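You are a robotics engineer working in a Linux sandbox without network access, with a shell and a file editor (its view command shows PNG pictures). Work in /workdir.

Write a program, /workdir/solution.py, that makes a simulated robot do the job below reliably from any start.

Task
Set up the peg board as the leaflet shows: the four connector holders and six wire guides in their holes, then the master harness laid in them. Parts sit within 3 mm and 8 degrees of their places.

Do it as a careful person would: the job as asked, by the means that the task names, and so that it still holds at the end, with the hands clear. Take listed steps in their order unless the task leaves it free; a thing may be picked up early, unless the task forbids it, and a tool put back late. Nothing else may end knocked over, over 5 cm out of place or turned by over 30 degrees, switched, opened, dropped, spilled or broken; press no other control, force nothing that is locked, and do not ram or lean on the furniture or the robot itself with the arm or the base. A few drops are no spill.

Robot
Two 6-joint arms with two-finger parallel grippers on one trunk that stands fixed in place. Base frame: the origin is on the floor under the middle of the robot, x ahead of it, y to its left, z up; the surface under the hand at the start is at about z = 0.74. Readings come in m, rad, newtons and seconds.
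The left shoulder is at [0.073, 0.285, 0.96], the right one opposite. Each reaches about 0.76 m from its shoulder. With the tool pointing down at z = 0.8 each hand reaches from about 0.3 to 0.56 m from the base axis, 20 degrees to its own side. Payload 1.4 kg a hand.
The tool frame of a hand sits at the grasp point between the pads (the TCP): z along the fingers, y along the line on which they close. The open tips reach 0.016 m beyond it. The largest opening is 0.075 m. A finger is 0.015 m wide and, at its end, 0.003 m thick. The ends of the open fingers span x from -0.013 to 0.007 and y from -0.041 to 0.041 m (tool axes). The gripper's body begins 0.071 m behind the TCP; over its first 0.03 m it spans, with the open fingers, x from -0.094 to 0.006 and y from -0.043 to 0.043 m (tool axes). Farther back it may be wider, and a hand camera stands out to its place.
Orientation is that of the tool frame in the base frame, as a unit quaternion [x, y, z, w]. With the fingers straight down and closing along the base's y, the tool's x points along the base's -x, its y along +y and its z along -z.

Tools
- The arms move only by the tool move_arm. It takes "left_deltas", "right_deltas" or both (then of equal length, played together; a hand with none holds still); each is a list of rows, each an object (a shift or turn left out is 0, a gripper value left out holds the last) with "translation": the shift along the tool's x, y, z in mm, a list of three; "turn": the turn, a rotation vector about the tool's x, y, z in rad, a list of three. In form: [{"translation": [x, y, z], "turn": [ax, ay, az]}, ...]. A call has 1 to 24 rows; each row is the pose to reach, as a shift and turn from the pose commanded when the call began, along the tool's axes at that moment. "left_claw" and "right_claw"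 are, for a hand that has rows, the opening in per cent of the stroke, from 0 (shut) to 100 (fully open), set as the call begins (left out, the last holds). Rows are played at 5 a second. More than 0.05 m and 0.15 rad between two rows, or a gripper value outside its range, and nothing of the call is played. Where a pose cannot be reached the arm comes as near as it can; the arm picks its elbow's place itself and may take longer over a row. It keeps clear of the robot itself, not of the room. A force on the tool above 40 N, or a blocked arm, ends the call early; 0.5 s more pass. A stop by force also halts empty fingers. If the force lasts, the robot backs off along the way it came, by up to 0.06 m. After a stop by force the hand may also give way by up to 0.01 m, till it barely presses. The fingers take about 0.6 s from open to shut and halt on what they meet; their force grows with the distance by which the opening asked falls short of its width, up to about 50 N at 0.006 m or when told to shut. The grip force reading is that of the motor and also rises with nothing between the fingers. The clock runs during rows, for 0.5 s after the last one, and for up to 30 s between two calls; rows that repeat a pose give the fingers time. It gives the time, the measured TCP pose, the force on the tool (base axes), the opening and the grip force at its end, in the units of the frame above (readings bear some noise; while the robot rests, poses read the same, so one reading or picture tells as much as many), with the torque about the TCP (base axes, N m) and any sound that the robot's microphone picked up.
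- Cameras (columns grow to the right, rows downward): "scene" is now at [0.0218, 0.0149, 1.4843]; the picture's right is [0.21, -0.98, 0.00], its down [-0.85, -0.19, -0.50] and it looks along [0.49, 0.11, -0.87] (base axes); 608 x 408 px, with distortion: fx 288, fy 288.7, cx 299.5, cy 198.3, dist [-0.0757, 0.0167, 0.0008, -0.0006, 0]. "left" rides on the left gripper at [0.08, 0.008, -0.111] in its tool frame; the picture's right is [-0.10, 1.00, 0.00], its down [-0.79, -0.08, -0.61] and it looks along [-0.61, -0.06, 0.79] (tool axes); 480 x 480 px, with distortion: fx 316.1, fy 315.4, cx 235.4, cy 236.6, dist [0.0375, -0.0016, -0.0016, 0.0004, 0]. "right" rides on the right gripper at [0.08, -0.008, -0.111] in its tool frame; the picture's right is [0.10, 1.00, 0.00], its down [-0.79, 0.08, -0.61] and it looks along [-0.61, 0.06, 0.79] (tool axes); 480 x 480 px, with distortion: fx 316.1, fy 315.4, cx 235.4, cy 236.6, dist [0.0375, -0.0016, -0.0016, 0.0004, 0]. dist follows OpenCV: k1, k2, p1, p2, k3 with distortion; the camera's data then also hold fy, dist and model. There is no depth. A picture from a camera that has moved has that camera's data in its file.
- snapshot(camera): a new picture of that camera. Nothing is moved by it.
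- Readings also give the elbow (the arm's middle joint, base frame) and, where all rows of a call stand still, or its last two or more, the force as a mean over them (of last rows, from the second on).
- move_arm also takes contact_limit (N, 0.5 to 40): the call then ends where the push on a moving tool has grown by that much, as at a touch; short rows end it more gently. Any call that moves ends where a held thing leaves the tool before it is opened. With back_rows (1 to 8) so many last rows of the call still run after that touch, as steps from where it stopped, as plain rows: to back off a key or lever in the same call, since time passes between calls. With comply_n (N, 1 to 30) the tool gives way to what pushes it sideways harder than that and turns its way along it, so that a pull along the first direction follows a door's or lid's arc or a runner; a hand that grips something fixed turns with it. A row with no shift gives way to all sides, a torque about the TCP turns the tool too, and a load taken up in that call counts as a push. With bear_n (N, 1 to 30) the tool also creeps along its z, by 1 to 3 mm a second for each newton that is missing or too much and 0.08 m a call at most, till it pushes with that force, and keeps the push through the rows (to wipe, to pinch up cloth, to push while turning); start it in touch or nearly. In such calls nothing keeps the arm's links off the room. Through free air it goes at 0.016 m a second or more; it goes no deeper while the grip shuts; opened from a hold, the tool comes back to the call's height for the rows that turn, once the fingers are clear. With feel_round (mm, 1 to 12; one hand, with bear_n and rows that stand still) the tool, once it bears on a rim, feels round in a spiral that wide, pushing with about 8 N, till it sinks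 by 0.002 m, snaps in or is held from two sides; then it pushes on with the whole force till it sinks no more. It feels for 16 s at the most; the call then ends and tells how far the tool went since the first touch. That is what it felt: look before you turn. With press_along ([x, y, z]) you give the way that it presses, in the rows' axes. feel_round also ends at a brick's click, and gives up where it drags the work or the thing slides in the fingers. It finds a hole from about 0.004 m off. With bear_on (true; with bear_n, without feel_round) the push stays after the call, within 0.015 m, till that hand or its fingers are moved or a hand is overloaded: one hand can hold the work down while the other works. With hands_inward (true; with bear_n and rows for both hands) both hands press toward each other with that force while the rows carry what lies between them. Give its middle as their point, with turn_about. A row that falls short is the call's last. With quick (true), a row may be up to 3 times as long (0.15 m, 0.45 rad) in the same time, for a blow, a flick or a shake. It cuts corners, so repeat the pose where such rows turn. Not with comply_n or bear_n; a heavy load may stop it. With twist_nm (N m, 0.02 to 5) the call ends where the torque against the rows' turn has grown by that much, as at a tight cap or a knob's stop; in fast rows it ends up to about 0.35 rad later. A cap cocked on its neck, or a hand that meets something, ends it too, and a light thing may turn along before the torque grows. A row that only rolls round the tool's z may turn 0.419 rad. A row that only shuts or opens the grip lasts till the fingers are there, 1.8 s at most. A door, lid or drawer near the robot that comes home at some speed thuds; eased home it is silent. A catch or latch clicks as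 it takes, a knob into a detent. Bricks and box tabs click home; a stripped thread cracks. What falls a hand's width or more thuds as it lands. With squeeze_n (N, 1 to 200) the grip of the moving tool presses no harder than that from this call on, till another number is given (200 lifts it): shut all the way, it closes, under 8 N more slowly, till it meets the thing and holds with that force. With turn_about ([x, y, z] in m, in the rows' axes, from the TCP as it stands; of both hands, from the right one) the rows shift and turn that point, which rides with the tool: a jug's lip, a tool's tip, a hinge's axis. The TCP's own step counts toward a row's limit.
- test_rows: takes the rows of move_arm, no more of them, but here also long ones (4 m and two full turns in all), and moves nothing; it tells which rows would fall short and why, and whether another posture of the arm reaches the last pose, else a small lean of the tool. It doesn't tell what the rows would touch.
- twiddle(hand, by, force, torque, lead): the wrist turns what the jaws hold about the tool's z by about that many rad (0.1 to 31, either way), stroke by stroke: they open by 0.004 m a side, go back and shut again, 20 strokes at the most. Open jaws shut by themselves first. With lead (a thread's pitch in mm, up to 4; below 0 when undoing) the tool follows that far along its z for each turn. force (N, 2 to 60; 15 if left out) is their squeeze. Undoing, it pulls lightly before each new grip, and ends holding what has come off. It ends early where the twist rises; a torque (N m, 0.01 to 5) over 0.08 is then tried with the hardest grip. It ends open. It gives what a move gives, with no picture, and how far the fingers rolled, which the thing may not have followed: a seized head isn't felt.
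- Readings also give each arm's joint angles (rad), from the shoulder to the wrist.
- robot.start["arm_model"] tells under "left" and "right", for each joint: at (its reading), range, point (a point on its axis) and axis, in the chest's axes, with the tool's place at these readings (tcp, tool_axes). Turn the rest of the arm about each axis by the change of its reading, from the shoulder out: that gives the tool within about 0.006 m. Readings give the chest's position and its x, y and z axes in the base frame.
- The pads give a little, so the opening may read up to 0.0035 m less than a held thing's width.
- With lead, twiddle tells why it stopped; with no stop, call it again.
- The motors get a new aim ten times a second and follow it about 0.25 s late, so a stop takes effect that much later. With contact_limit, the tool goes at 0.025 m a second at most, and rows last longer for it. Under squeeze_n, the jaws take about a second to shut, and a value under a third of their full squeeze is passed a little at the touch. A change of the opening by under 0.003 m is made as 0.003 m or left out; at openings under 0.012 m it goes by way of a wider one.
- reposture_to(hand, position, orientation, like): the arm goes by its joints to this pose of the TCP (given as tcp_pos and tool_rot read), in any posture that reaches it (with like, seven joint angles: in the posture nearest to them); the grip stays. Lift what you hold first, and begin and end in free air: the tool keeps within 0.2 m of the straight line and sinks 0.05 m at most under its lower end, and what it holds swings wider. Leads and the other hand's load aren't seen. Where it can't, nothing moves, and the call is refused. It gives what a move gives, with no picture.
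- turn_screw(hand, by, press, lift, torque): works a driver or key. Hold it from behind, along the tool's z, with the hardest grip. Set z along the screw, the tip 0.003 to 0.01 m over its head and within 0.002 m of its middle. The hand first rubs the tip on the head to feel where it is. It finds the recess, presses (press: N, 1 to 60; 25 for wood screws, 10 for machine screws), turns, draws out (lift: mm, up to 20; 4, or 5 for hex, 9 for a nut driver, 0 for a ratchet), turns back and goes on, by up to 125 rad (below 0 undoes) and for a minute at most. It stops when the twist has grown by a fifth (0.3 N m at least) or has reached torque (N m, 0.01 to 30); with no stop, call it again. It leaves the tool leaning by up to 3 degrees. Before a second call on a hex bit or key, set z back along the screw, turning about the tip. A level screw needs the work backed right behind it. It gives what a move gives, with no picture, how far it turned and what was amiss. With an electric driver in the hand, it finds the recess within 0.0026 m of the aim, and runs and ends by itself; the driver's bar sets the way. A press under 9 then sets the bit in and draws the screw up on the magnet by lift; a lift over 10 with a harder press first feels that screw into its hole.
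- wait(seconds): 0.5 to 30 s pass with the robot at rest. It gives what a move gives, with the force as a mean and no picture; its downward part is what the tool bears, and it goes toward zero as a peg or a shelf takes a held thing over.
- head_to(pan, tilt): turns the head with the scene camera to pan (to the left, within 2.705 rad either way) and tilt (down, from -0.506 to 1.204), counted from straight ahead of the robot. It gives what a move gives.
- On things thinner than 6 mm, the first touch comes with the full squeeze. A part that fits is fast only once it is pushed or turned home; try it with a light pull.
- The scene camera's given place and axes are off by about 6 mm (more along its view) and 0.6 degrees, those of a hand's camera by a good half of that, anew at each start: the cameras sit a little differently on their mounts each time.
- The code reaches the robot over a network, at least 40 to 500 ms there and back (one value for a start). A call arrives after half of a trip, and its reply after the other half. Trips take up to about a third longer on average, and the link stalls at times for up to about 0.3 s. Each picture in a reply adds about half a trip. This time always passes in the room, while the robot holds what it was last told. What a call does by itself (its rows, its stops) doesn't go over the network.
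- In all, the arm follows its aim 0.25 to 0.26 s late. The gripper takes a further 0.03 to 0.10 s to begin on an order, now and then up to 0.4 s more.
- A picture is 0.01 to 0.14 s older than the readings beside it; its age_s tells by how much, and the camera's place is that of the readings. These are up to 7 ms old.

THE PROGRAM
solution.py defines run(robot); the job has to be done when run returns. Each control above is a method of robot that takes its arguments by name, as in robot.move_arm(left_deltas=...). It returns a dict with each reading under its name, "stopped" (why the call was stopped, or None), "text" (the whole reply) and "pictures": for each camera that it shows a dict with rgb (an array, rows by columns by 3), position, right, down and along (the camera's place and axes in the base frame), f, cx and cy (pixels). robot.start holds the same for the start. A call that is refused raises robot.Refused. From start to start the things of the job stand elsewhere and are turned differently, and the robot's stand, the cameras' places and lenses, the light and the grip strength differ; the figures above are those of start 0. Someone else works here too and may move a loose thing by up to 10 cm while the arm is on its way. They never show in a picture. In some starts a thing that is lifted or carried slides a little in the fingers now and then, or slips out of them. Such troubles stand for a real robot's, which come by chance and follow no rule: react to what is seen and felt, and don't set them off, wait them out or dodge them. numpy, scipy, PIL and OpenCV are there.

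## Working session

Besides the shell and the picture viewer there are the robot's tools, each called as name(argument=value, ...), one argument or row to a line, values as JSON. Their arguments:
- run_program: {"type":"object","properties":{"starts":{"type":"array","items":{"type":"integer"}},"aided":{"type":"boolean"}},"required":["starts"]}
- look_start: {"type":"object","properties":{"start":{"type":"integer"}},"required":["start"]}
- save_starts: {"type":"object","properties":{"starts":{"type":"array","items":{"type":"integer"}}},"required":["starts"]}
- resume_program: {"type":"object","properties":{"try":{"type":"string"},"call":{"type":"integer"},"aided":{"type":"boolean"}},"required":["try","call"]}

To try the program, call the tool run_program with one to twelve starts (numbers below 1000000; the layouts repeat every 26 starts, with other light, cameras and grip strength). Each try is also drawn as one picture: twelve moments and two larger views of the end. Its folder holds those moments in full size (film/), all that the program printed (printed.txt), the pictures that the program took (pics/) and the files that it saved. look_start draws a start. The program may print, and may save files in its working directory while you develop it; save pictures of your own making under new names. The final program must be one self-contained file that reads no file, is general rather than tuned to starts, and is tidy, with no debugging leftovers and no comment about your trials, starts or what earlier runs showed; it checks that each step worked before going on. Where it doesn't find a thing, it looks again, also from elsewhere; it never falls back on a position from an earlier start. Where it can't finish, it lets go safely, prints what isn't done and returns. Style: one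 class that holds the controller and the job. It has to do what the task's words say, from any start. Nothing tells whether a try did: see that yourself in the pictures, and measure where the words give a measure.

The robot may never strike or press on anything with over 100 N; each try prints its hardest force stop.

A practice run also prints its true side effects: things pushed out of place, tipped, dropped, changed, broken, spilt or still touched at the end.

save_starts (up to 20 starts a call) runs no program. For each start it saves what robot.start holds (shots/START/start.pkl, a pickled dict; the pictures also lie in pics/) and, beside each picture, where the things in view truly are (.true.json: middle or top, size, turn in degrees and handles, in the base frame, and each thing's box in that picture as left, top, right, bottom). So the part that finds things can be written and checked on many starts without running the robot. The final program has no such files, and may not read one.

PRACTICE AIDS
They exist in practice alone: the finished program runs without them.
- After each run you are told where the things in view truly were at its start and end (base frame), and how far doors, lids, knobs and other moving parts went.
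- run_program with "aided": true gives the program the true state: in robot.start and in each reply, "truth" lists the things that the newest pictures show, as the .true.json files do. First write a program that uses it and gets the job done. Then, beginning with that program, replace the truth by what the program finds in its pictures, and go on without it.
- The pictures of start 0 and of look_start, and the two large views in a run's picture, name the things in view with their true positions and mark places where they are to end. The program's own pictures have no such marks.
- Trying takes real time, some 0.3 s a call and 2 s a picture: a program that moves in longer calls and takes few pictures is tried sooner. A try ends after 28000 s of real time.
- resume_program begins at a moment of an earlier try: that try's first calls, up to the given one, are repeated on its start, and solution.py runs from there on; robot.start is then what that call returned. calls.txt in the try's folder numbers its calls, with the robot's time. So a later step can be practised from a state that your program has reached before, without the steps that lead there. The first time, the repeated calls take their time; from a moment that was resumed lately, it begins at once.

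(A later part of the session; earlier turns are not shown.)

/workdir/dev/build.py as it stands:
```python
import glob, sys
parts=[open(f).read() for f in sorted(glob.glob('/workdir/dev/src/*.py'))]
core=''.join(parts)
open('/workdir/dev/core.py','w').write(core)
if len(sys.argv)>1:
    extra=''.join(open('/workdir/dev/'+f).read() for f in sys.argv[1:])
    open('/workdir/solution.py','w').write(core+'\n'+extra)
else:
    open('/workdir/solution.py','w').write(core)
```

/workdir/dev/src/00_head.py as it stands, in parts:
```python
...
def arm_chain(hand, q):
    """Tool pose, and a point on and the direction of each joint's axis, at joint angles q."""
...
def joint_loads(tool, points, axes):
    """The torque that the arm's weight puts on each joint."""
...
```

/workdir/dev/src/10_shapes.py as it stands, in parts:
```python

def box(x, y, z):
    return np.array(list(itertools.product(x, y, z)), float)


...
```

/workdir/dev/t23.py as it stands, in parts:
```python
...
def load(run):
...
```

View /tmp/a.png

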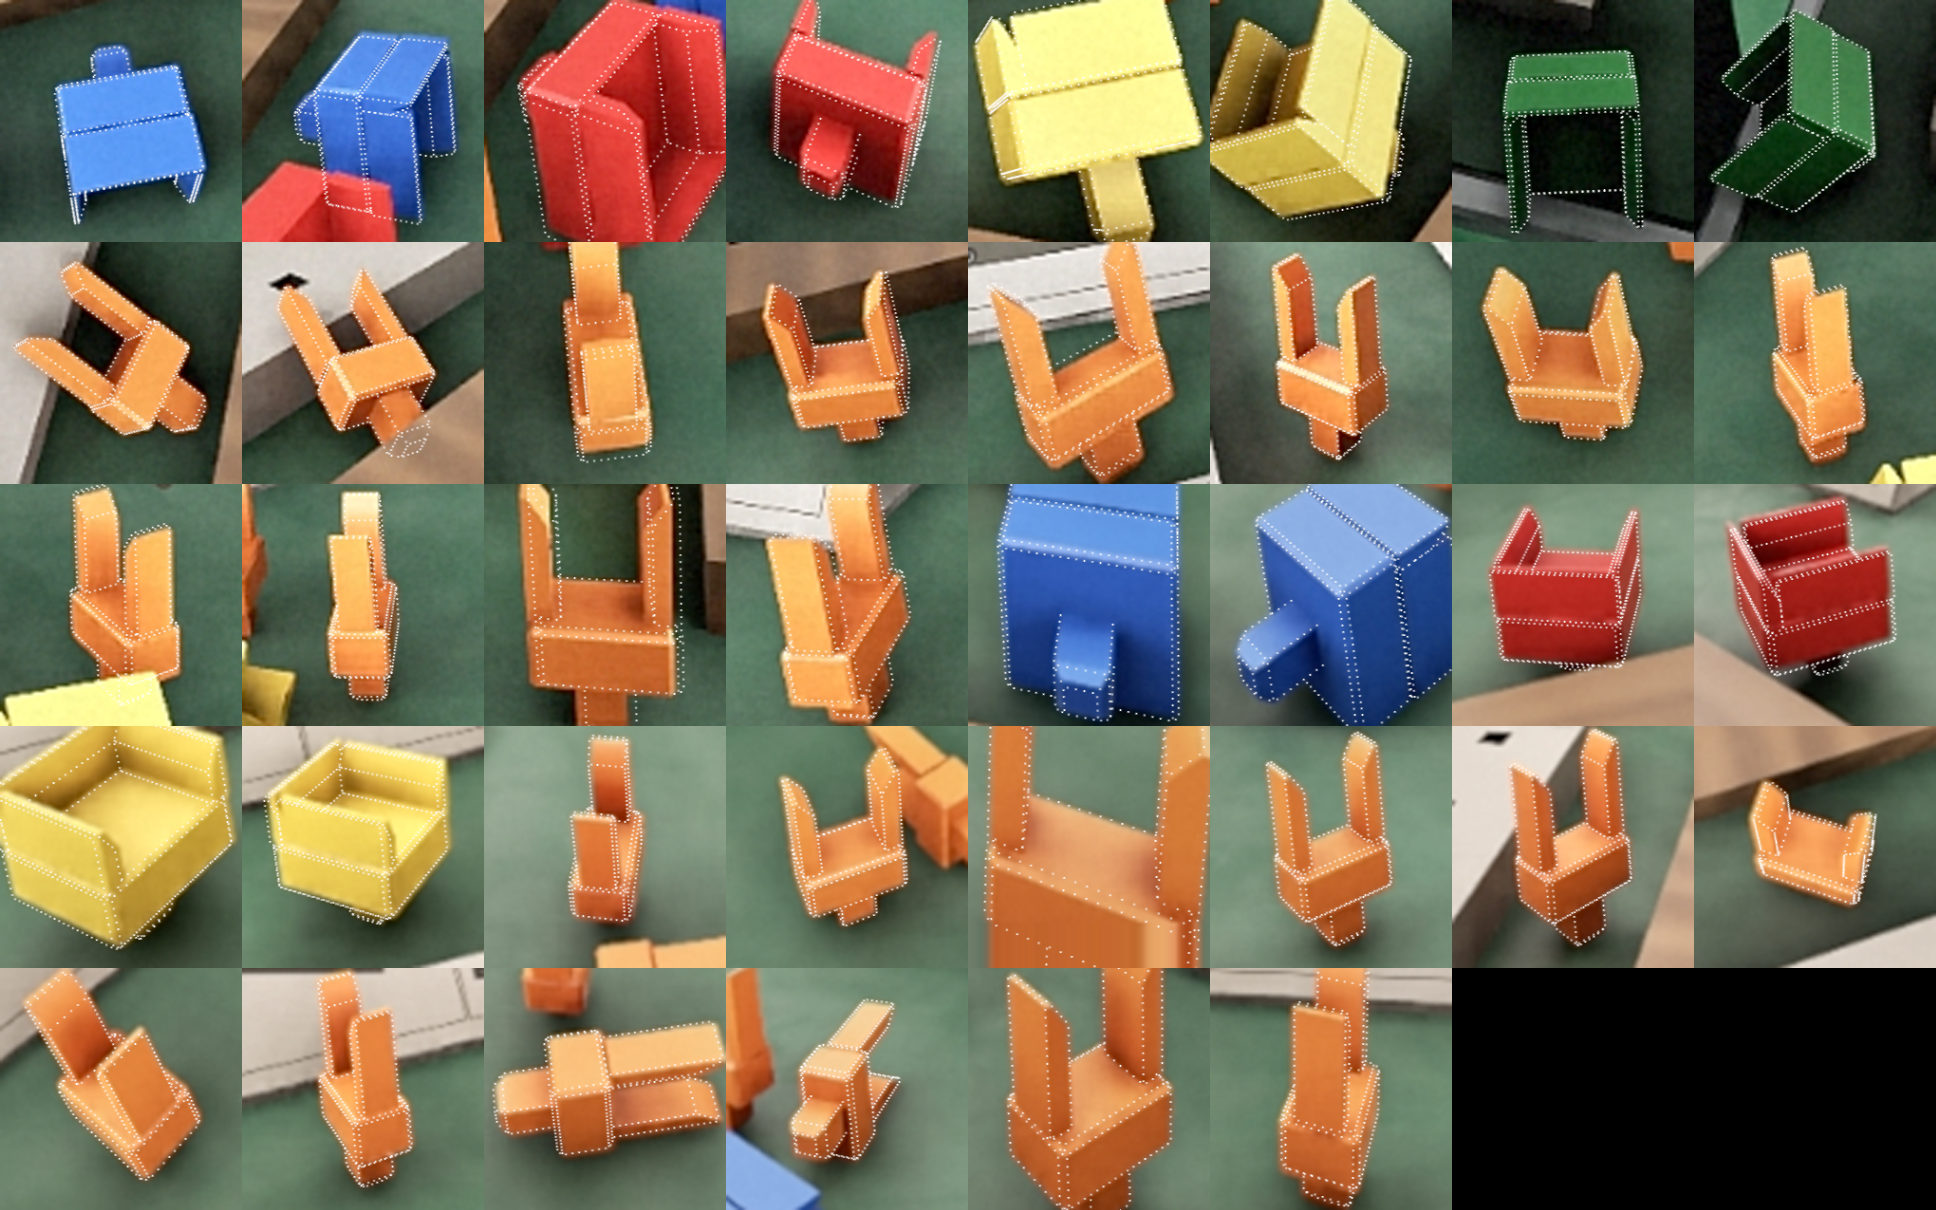

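run_program(
  starts=[3,5,6,7,8,9,10,11],
  aided=true,
)

```text
start 3: the program crashed; ended at 14 s after 9 calls; force stops 0; side effects: none; picture: runs/016_start3/film.png
truly, at the start (base frame, m): wire guide middle [0.602, -0.292, 0.768], turned 117.0 degrees; wire guide middle [0.258, -0.431, 0.768], turned -10.0 degrees; wire guide middle [0.316, -0.594, 0.768], turned -12.0 degrees; wire guide middle [0.276, -0.367, 0.768], turned 93.0 degrees; wire guide middle [0.514, -0.598, 0.768], turned 37.0 degrees; wire guide middle [0.278, -0.284, 0.768], turned 7.0 degrees; connector holder middle [0.532, -0.376, 0.758], turned -93.0 degrees; connector holder middle [0.608, -0.207, 0.761], turned 165.0 degrees; connector holder middle [0.703, -0.47, 0.761], turned 54.0 degrees; connector holder middle [0.26, -0.208, 0.758], turned 164.0 degrees; master harness middle [0.488, 0.219, 0.748], turned 105.0 degrees; peg stand middle [0.435, -0.48, 0.75], turned -90.0 degrees
truly, at the end (base frame, m): wire guide middle [0.602, -0.292, 0.768], turned 117.0 degrees; wire guide middle [0.258, -0.431, 0.768], turned -10.0 degrees; wire guide middle [0.316, -0.594, 0.768], turned -12.0 degrees; wire guide middle [0.276, -0.367, 0.768], turned 93.0 degrees; wire guide middle [0.514, -0.598, 0.768], turned 37.0 degrees; wire guide middle [0.278, -0.284, 0.768], turned 7.0 degrees; connector holder middle [0.532, -0.376, 0.758], turned -93.0 degrees; connector holder middle [0.608, -0.207, 0.761], turned 165.0 degrees; connector holder middle [0.703, -0.47, 0.761], turned 54.0 degrees; connector holder middle [0.26, -0.208, 0.758], turned 164.0 degrees; master harness middle [0.488, 0.219, 0.748], turned 105.0 degrees; parts bin middle [0.34, 0.575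, 0.777], turned -178.0 degrees; peg stand middle [0.435, -0.48, 0.75], turned -90.0 degrees
Traceback (most recent call last):
  File "solution.py", line 1197, in run
    s.use('right'); s.log('SURVEY')
    ~~~~~^^^^^^^^^
  File "solution.py", line 954, in use
    azimuth, elevation, distance, roll = box(np.radians(np.arange(-150, 151, 30)), np.radians([32, 50, 68, 82]),
                                         ~~~^^^^^^^^^^^^^^^^^^^^^^^^^^^^^^^^^^^^^^^^^^^^^^^^^^^^^^^^^^^^^^^^^^^^
TypeError: box() takes 3 positional arguments but 4 were given

start 5: the program crashed; ended at 16 s after 9 calls; force stops 0; side effects: none; picture: runs/016_start5/film.png
truly, at the start (base frame, m): wire guide middle [0.276, -0.364, 0.768], turned -158.0 degrees; wire guide middle [0.268, -0.478, 0.768], turned -48.0 degrees; wire guide middle [0.272, -0.209, 0.768], turned -158.0 degrees; wire guide middle [0.389, -0.588, 0.768], turned 78.0 degrees; wire guide middle [0.698, -0.483, 0.768], turned -81.0 degrees; wire guide middle [0.424, -0.642, 0.768], turned -108.0 degrees; connector holder middle [0.624, -0.361, 0.761], turned 90.0 degrees; connector holder middle [0.447, -0.584, 0.761], turned 14.0 degrees; connector holder middle [0.541, -0.666, 0.761], turned -88.0 degrees; connector holder middle [0.673, -0.433, 0.761], turned 44.0 degrees; master harness middle [0.411, 0.234, 0.748], turned -101.0 degrees; peg stand middle [0.435, -0.48, 0.75], turned -90.0 degrees
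truly, at the end (base frame, m): wire guide middle [0.276, -0.364, 0.768], turned -158.0 degrees; wire guide middle [0.268, -0.478, 0.768], turned -48.0 degrees; wire guide middle [0.272, -0.209, 0.768], turned -158.0 degrees; wire guide middle [0.389, -0.588, 0.768], turned 78.0 degrees; wire guide middle [0.698, -0.483, 0.768], turned -81.0 degrees; wire guide middle [0.424, -0.642, 0.768], turned -108.0 degrees; connector holder middle [0.624, -0.361, 0.761], turned 90.0 degrees; connector holder middle [0.447, -0.584, 0.761], turned 14.0 degrees; connector holder middle [0.541, -0.666, 0.761], turned -88.0 degrees; connector holder middle [0.673, -0.433, 0.761], turned 44.0 degrees; master harness middle [0.411, 0.234, 0.748], turned -101.0 degrees; parts bin middle [0.34, 0.575, 0.777], turned -178.0 degrees; peg stand middle [0.435, -0.48, 0.75], turned -90.0 degrees
Traceback (most recent call last):
  File "solution.py", line 1197, in run
    s.use('right'); s.log('SURVEY')
    ~~~~~^^^^^^^^^
  File "solution.py", line 954, in use
    azimuth, elevation, distance, roll = box(np.radians(np.arange(-150, 151, 30)), np.radians([32, 50, 68, 82]),
                                         ~~~^^^^^^^^^^^^^^^^^^^^^^^^^^^^^^^^^^^^^^^^^^^^^^^^^^^^^^^^^^^^^^^^^^^^
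TypeError: box() takes 3 positional arguments but 4 were given

start 6: the program crashed; ended at 12 s after 8 calls; force stops 0; side effects: none; picture: runs/016_start6/film.png
truly, at the start (base frame, m): wire guide middle [0.33, -0.396, 0.768], turned 67.0 degrees; wire guide middle [0.388, -0.395, 0.768], turned 35.0 degrees; wire guide middle [0.56, -0.423, 0.768], turned -105.0 degrees; wire guide middle [0.655, -0.046, 0.768], turned 174.0 degrees; wire guide middle [0.619, -0.123, 0.748], turned 123.0 degrees; wire guide middle [0.634, 0.101, 0.768], turned 25.0 degrees; connector holder middle [0.36, -0.178, 0.757], turned 2.0 degrees; connector holder middle [0.713, -0.328, 0.761], turned 27.0 degrees; connector holder middle [0.64, -0.428, 0.761], turned -90.0 degrees; connector holder middle [0.623, -0.177, 0.761], turned 38.0 degrees; master harness middle [0.461, 0.468, 0.748], turned -63.0 degrees; wire spool middle [0.32, -0.685, 0.77], turned 0.0 degrees; peg stand middle [0.435, -0.28, 0.75], turned -90.0 degrees; parts bin middle [0.34, 0.775, 0.777], turned -178.0 degrees
truly, at the end (base frame, m): wire guide middle [0.33, -0.396, 0.768], turned 67.0 degrees; wire guide middle [0.388, -0.395, 0.768], turned 35.0 degrees; wire guide middle [0.56, -0.423, 0.768], turned -105.0 degrees; wire guide middle [0.655, -0.046, 0.768], turned 174.0 degrees; wire guide middle [0.619, -0.123, 0.748], turned 123.0 degrees; wire guide middle [0.634, 0.101, 0.768], turned 25.0 degrees; connector holder middle [0.36, -0.178, 0.757], turned 2.0 degrees; connector holder middle [0.713, -0.328, 0.761], turned 27.0 degrees; connector holder middle [0.64, -0.428, 0.761], turned -90.0 degrees; connector holder middle [0.623, -0.177, 0.761], turned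 38.0 degrees; master harness middle [0.461, 0.468, 0.748], turned -63.0 degrees; wire spool middle [0.32, -0.685, 0.77], turned 0.0 degrees; parts bin middle [0.34, 0.775, 0.777], turned -178.0 degrees; peg stand middle [0.435, -0.28, 0.75], turned -90.0 degrees
Traceback (most recent call last):
  File "solution.py", line 1197, in run
    s.use('right'); s.log('SURVEY')
    ~~~~~^^^^^^^^^
  File "solution.py", line 954, in use
    azimuth, elevation, distance, roll = box(np.radians(np.arange(-150, 151, 30)), np.radians([32, 50, 68, 82]),
                                         ~~~^^^^^^^^^^^^^^^^^^^^^^^^^^^^^^^^^^^^^^^^^^^^^^^^^^^^^^^^^^^^^^^^^^^^
TypeError: box() takes 3 positional arguments but 4 were given

start 7: the program crashed; ended at 14 s after 9 calls; force stops 0; side effects: none; picture: runs/016_start7/film.png
truly, at the start (base frame, m): wire guide middle [0.281, -0.508, 0.768], turned 124.0 degrees; wire guide middle [0.236, -0.433, 0.768], turned 98.0 degrees; wire guide middle [0.571, -0.191, 0.768], turned 59.0 degrees; wire guide middle [0.516, -0.441, 0.768], turned -144.0 degrees; wire guide middle [0.36, -0.231, 0.76], turned 0.0 degrees; wire guide middle [0.227, -0.221, 0.768], turned 0.0 degrees; connector holder middle [0.337, -0.451, 0.757], turned 1.0 degrees; connector holder middle [0.565, 0.076, 0.761], turned 15.0 degrees; connector holder middle [0.431, -0.492, 0.761], turned 73.0 degrees; connector holder middle [0.35, -0.503, 0.757], turned 168.0 degrees; master harness middle [0.439, 0.403, 0.748], turned -161.0 degrees; wire spool middle [0.27, -0.735, 0.77], turned 0.0 degrees; peg stand middle [0.385, -0.33, 0.75], turned -90.0 degrees
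truly, at the end (base frame, m): wire guide middle [0.281, -0.508, 0.768], turned 124.0 degrees; wire guide middle [0.236, -0.433, 0.768], turned 98.0 degrees; wire guide middle [0.571, -0.191, 0.768], turned 59.0 degrees; wire guide middle [0.516, -0.441, 0.768], turned -144.0 degrees; wire guide middle [0.36, -0.231, 0.76], turned 0.0 degrees; wire guide middle [0.227, -0.221, 0.768], turned 0.0 degrees; connector holder middle [0.337, -0.451, 0.757], turned 1.0 degrees; connector holder middle [0.565, 0.076, 0.761], turned 15.0 degrees; connector holder middle [0.431, -0.492, 0.761], turned 73.0 degrees; connector holder middle [0.35, -0.503, 0.757], turned 168.0 degrees; master harness middle [0.439, 0.403, 0.748], turned -161.0 degrees; parts bin middle [0.29, 0.725, 0.777], turned -178.0 degrees; wire spool middle [0.27, -0.735, 0.77], turned 0.0 degrees; peg stand middle [0.385, -0.33, 0.75], turned -90.0 degrees
Traceback (most recent call last):
  File "solution.py", line 1197, in run
    s.use('right'); s.log('SURVEY')
    ~~~~~^^^^^^^^^
  File "solution.py", line 954, in use
    azimuth, elevation, distance, roll = box(np.radians(np.arange(-150, 151, 30)), np.radians([32, 50, 68, 82]),
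                                         ~~~^^^^^^^^^^^^^^^^^^^^^^^^^^^^^^^^^^^^^^^^^^^^^^^^^^^^^^^^^^^^^^^^^^^^
TypeError: box() takes 3 positional arguments but 4 were given

start 8: the program crashed; ended at 15 s after 9 calls; force stops 0; side effects: none; picture: runs/016_start8/film.png
truly, at the start (base frame, m): wire guide middle [0.245, -0.227, 0.748], turned 172.0 degrees; wire guide middle [0.652, -0.39, 0.768], turned 179.0 degrees; wire guide middle [0.618, -0.316, 0.768], turned -21.0 degrees; wire guide middle [0.447, -0.612, 0.768], turned -69.0 degrees; wire guide middle [0.373, -0.371, 0.768], turned 6.0 degrees; connector holder middle [0.254, -0.419, 0.757], turned -25.0 degrees; connector holder middle [0.272, -0.336, 0.761], turned 102.0 degrees; connector holder middle [0.723, -0.474, 0.761], turned 146.0 degrees; connector holder middle [0.538, -0.373, 0.761], turned -178.0 degrees; master harness middle [0.422, 0.218, 0.748], turned -40.0 degrees; peg stand middle [0.435, -0.48, 0.75], turned -90.0 degrees
truly, at the end (base frame, m): wire guide middle [0.245, -0.227, 0.748], turned 172.0 degrees; wire guide middle [0.652, -0.39, 0.768], turned 179.0 degrees; wire guide middle [0.543, -0.625, 0.768], turned -48.0 degrees; wire guide middle [0.618, -0.316, 0.768], turned -21.0 degrees; wire guide middle [0.447, -0.612, 0.768], turned -69.0 degrees; wire guide middle [0.373, -0.371, 0.768], turned 6.0 degrees; connector holder middle [0.254, -0.419, 0.757], turned -25.0 degrees; connector holder middle [0.272, -0.336, 0.761], turned 102.0 degrees; connector holder middle [0.723, -0.474, 0.761], turned 146.0 degrees; connector holder middle [0.538, -0.373, 0.761], turned -178.0 degrees; master harness middle [0.422, 0.218,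 0.748], turned -40.0 degrees; parts bin middle [0.34, 0.575, 0.777], turned -178.0 degrees; peg stand middle [0.435, -0.48, 0.75], turned -90.0 degrees
Traceback (most recent call last):
  File "solution.py", line 1197, in run
    s.use('right'); s.log('SURVEY')
    ~~~~~^^^^^^^^^
  File "solution.py", line 954, in use
    azimuth, elevation, distance, roll = box(np.radians(np.arange(-150, 151, 30)), np.radians([32, 50, 68, 82]),
                                         ~~~^^^^^^^^^^^^^^^^^^^^^^^^^^^^^^^^^^^^^^^^^^^^^^^^^^^^^^^^^^^^^^^^^^^^
TypeError: box() takes 3 positional arguments but 4 were given

start 9: the program crashed; ended at 13 s after 9 calls; force stops 0; side effects: none; picture: runs/016_start9/film.png
truly, at the start (base frame, m): wire guide middle [0.493, -0.277, 0.768], turned 51.0 degrees; wire guide middle [0.271, -0.203, 0.768], turned 156.0 degrees; wire guide middle [0.611, -0.319, 0.768], turned -7.0 degrees; wire guide middle [0.545, -0.289, 0.768], turned -136.0 degrees; wire guide middle [0.654, -0.266, 0.768], turned -4.0 degrees; wire guide middle [0.71, -0.297, 0.768], turned -173.0 degrees; connector holder middle [0.41, -0.278, 0.761], turned 168.0 degrees; connector holder middle [0.3, -0.286, 0.757], turned 27.0 degrees; connector holder middle [0.647, -0.45, 0.761], turned -90.0 degrees; connector holder middle [0.605, -0.192, 0.761], turned -112.0 degrees; master harness middle [0.393, 0.271, 0.748], turned -103.0 degrees; peg stand middle [0.432, -0.402, 0.75], turned -88.0 degrees
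truly, at the end (base frame, m): wire guide middle [0.493, -0.277, 0.768], turned 51.0 degrees; wire guide middle [0.271, -0.203, 0.768], turned 156.0 degrees; wire guide middle [0.611, -0.319, 0.768], turned -7.0 degrees; wire guide middle [0.545, -0.289, 0.768], turned -136.0 degrees; wire guide middle [0.654, -0.266, 0.768], turned -4.0 degrees; wire guide middle [0.71, -0.297, 0.768], turned -173.0 degrees; connector holder middle [0.41, -0.278, 0.761], turned 168.0 degrees; connector holder middle [0.3, -0.286, 0.757], turned 27.0 degrees; connector holder middle [0.647, -0.45, 0.761], turned -90.0 degrees; connector holder middle [0.605, -0.192, 0.761], turned -112.0 degrees; master harness middle [0.393, 0.271, 0.748], turned -103.0 degrees; parts bin middle [0.34, 0.675, 0.777], turned -178.0 degrees; wire spool middle [0.32, -0.785, 0.77], turned 0.0 degrees; peg stand middle [0.432, -0.402, 0.75], turned -88.0 degrees
Traceback (most recent call last):
  File "solution.py", line 1197, in run
    s.use('right'); s.log('SURVEY')
    ~~~~~^^^^^^^^^
  File "solution.py", line 954, in use
    azimuth, elevation, distance, roll = box(np.radians(np.arange(-150, 151, 30)), np.radians([32, 50, 68, 82]),
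                                         ~~~^^^^^^^^^^^^^^^^^^^^^^^^^^^^^^^^^^^^^^^^^^^^^^^^^^^^^^^^^^^^^^^^^^^^
TypeError: box() takes 3 positional arguments but 4 were given

start 10: the program crashed; ended at 14 s after 9 calls; force stops 0; side effects: none; picture: runs/016_start10/film.png
truly, at the start (base frame, m): wire guide middle [0.354, -0.451, 0.768], turned -33.0 degrees; wire guide middle [0.568, -0.238, 0.768], turned 117.0 degrees; wire guide middle [0.634, -0.193, 0.768], turned -88.0 degrees; wire guide middle [0.62, -0.08, 0.768], turned -19.0 degrees; wire guide middle [0.408, -0.433, 0.768], turned 113.0 degrees; wire guide middle [0.704, -0.333, 0.768], turned -109.0 degrees; connector holder middle [0.551, -0.478, 0.761], turned -21.0 degrees; connector holder middle [0.422, -0.227, 0.757], turned -178.0 degrees; connector holder middle [0.633, -0.307, 0.761], turned 129.0 degrees; connector holder middle [0.437, -0.488, 0.761], turned 153.0 degrees; master harness middle [0.445, 0.374, 0.748], turned 41.0 degrees; wire spool middle [0.32, -0.735, 0.77], turned 0.0 degrees; peg stand middle [0.435, -0.33, 0.75], turned -90.0 degrees
truly, at the end (base frame, m): wire guide middle [0.354, -0.451, 0.768], turned -33.0 degrees; wire guide middle [0.568, -0.238, 0.768], turned 117.0 degrees; wire guide middle [0.634, -0.193, 0.768], turned -88.0 degrees; wire guide middle [0.62, -0.08, 0.768], turned -19.0 degrees; wire guide middle [0.408, -0.433, 0.768], turned 113.0 degrees; wire guide middle [0.704, -0.333, 0.768], turned -109.0 degrees; connector holder middle [0.551, -0.478, 0.761], turned -21.0 degrees; connector holder middle [0.422, -0.227, 0.757], turned -178.0 degrees; connector holder middle [0.633, -0.307, 0.761],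 turned 129.0 degrees; connector holder middle [0.437, -0.488, 0.761], turned 153.0 degrees; master harness middle [0.445, 0.374, 0.748], turned 41.0 degrees; wire spool middle [0.32, -0.735, 0.77], turned 0.0 degrees; parts bin middle [0.34, 0.725, 0.777], turned -178.0 degrees; peg stand middle [0.435, -0.33, 0.75], turned -90.0 degrees
Traceback (most recent call last):
  File "solution.py", line 1197, in run
    s.use('right'); s.log('SURVEY')
    ~~~~~^^^^^^^^^
  File "solution.py", line 954, in use
    azimuth, elevation, distance, roll = box(np.radians(np.arange(-150, 151, 30)), np.radians([32, 50, 68, 82]),
                                         ~~~^^^^^^^^^^^^^^^^^^^^^^^^^^^^^^^^^^^^^^^^^^^^^^^^^^^^^^^^^^^^^^^^^^^^
TypeError: box() takes 3 positional arguments but 4 were given

start 11: the program crashed; ended at 15 s after 9 calls; force stops 0; side effects: none; picture: runs/016_start11/film.png
truly, at the start (base frame, m): wire guide middle [0.452, -0.5, 0.768], turned 167.0 degrees; wire guide middle [0.237, -0.261, 0.768], turned -165.0 degrees; wire guide middle [0.449, -0.244, 0.768], turned 131.0 degrees; wire guide middle [0.477, -0.48, 0.748], turned -56.0 degrees; wire guide middle [0.603, -0.145, 0.768], turned -13.0 degrees; wire guide middle [0.24, -0.477, 0.768], turned -61.0 degrees; connector holder middle [0.379, -0.466, 0.757], turned 13.0 degrees; connector holder middle [0.351, -0.244, 0.758], turned 92.0 degrees; connector holder middle [0.576, -0.218, 0.761], turned -116.0 degrees; connector holder middle [0.502, -0.246, 0.758], turned -86.0 degrees; master harness middle [0.419, 0.344, 0.748], turned 113.0 degrees; peg stand middle [0.43, -0.35, 0.75], turned -91.0 degrees
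truly, at the end (base frame, m): wire guide middle [0.452, -0.5, 0.768], turned 167.0 degrees; wire guide middle [0.237, -0.261, 0.768], turned -165.0 degrees; wire guide middle [0.449, -0.244, 0.768], turned 131.0 degrees; wire guide middle [0.477, -0.48, 0.748], turned -56.0 degrees; wire guide middle [0.603, -0.145, 0.768], turned -13.0 degrees; wire guide middle [0.24, -0.477, 0.768], turned -61.0 degrees; connector holder middle [0.379, -0.466, 0.757], turned 13.0 degrees; connector holder middle [0.351, -0.244, 0.758], turned 92.0 degrees; connector holder middle [0.576, -0.218, 0.761], turned -116.0 degrees; connector holder middle [0.502, -0.246, 0.758], turned -86.0 degrees; master harness middle [0.419, 0.344, 0.748], turned 113.0 degrees; wire spool middle [0.27, -0.735, 0.77], turned 0.0 degrees; peg stand middle [0.43, -0.35, 0.75], turned -91.0 degrees
Traceback (most recent call last):
  File "solution.py", line 1197, in run
    s.use('right'); s.log('SURVEY')
    ~~~~~^^^^^^^^^
  File "solution.py", line 954, in use
    azimuth, elevation, distance, roll = box(np.radians(np.arange(-150, 151, 30)), np.radians([32, 50, 68, 82]),
                                         ~~~^^^^^^^^^^^^^^^^^^^^^^^^^^^^^^^^^^^^^^^^^^^^^^^^^^^^^^^^^^^^^^^^^^^^
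TypeError: box() takes 3 positional arguments but 4 were given
```

```bash
cd /workdir/runs; for d in 016_*; do echo $d $(grep -h -E "spots|DONE|STOP" $d/log.txt | cut -c1-150| tr '\n' ' '); done
```

```text
016_start10 [9 13 2] spots 10 True True True
016_start11 [9 14 1] spots 10 True True True
016_start3 [9 14 2] spots 10 True True True
016_start5 [9 15 1] spots 10 True True True
016_start6 [8 11 2] spots 10 True True True
016_start7 [9 13 2] spots 10 True True True
016_start8 [9 14 1] spots 10 True True True
016_start9 [9 13 1] spots 9 True True True
```

```bash
cd /workdir/dev; python3 - <<'EOF'
p='/workdir/dev/src/10_shapes.py'; s=open(p).read()
s=s.replace('''def box(x, y, z):
    return np.array(list(itertools.product(x, y, z)), float)''','''def box(*axes):
    """All combinations of these coordinates: the corners of a box, or a grid."""
    return np.stack(np.meshgrid(*axes, indexing="ij"), -1).reshape(-1, len(axes)).astype(float)''')
open(p,'w').write(s)
EOF
python3 build.py; cat > fr3.py <<'EOF'
from dv import *
import sys
def moves(run):
    f=open(f'/workdir/runs/{run}/moves.pkl','rb'); M=[]
    try:
        while 1: M.append(pickle.load(f))
    except EOFError: return M
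if __name__=='__main__':
  A=[]
  for r in range(6):
    M=[m for m in moves(f'014_start{r}') if m['hand']=='right' and not m['stop'] and len(m['aims'])>5]
    E=np.array([m['aims'][-1]-m['q'] for m in M]); D=np.array([np.sign(m['aims'][-1]-m['aims'][-6])*(np.abs(m['q']-m['q0'])>0.04) for m in M]); L=joint_loads(*arm_chain('right',np.array([m['q'] for m in M])))
    print(r,' | '.join('%5.1f±%.1f %5.1f±%.1f'%tuple(1000*x for d in(1,-1) for x in(E[D[:,j]==d,j].mean(),E[D[:,j]==d,j].std())) for j in range(6)))
    A.append((E,D,L))
  for j in range(1,5):
    X=[];Y=[]
    for r,(E,D,L) in enumerate(A):
        k=D[:,j]!=0; o=np.zeros((k.sum(),12)); o[:,r]=1; o[:,6+r]=D[k,j]; X.append(np.c_[L[k,j],np.abs(L[k,j])*D[k,j],o]); Y.append(E[k,j]*1000)
    X=np.vstack(X);Y=np.concatenate(Y); c=np.linalg.lstsq(X,Y,rcond=None)[0]; print(j,c.round(1),'res',(Y-X@c).std().round(1),'load',X[:,0].mean().round(1),X[:,0].std().round(1))
EOF
python3 fr3.py
```

```text
0   5.2±3.2  -3.5±2.3 |  19.9±5.9 -17.0±7.0 |  12.1±3.3 -18.9±5.9 |  10.0±3.4 -12.3±5.2 |  11.1±3.0 -11.5±2.7 |  10.8±3.3  -9.1±3.4
1   4.8±3.1  -5.8±2.4 |  15.7±4.7 -18.6±5.9 |  11.6±3.6 -12.5±5.8 |   6.2±4.5  -9.2±3.2 |  12.9±3.5 -13.9±2.6 |  10.8±3.5 -12.8±3.0
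2   6.0±1.3  -6.5±2.4 |  20.5±3.2 -21.0±5.3 |  12.9±3.1 -16.7±4.7 |  13.1±5.3 -15.8±4.0 |   8.9±2.3 -11.9±3.6 |   9.1±2.3 -11.2±2.2
3   4.0±2.5  -2.8±2.5 |  18.4±5.0 -20.0±6.7 |  10.1±5.1 -13.5±8.0 |  11.1±4.7 -11.7±4.8 |  13.1±3.1 -12.7±4.6 |  10.0±3.3  -8.4±2.1
4   1.9±2.6  -5.3±2.5 |  20.8±3.8 -18.4±6.3 |   9.2±5.7 -16.0±4.8 |   8.2±3.5 -10.6±5.2 |  11.4±2.7 -13.5±3.6 |   8.5±3.6 -11.1±2.2
5   6.1±1.9  -6.8±2.8 |  23.1±6.0 -21.7±8.1 |  11.0±7.3 -19.1±7.3 |  15.0±7.4 -13.6±4.5 |  11.7±2.6 -14.4±1.7 |   9.2±2.9  -8.6±3.7
1 [-0.4  1.8  1.9 -0.9  0.2 -1.   0.6  1.4  5.8  5.4  5.5  6.   6.5  8.4] res 3.5 load 7.9 3.0
2 [-0.4  2.3 -1.5  1.5  0.2  0.8 -1.3 -2.1  4.   0.9  3.   0.2  1.   3.6] res 5.6 load 5.0 0.4
3 [ 1.5 11.5 -0.6 -0.8 -1.8 -0.3 -0.3  0.9  8.1  5.6 10.3  7.7  6.6 10.7] res 4.0 load 0.2 0.3
4 [-13.7   7.    0.2  -0.1  -0.1   0.3  -0.1  -1.    9.5  11.3   8.5  11.2  10.3  11.4] res 2.5 load 0.0 0.1
```

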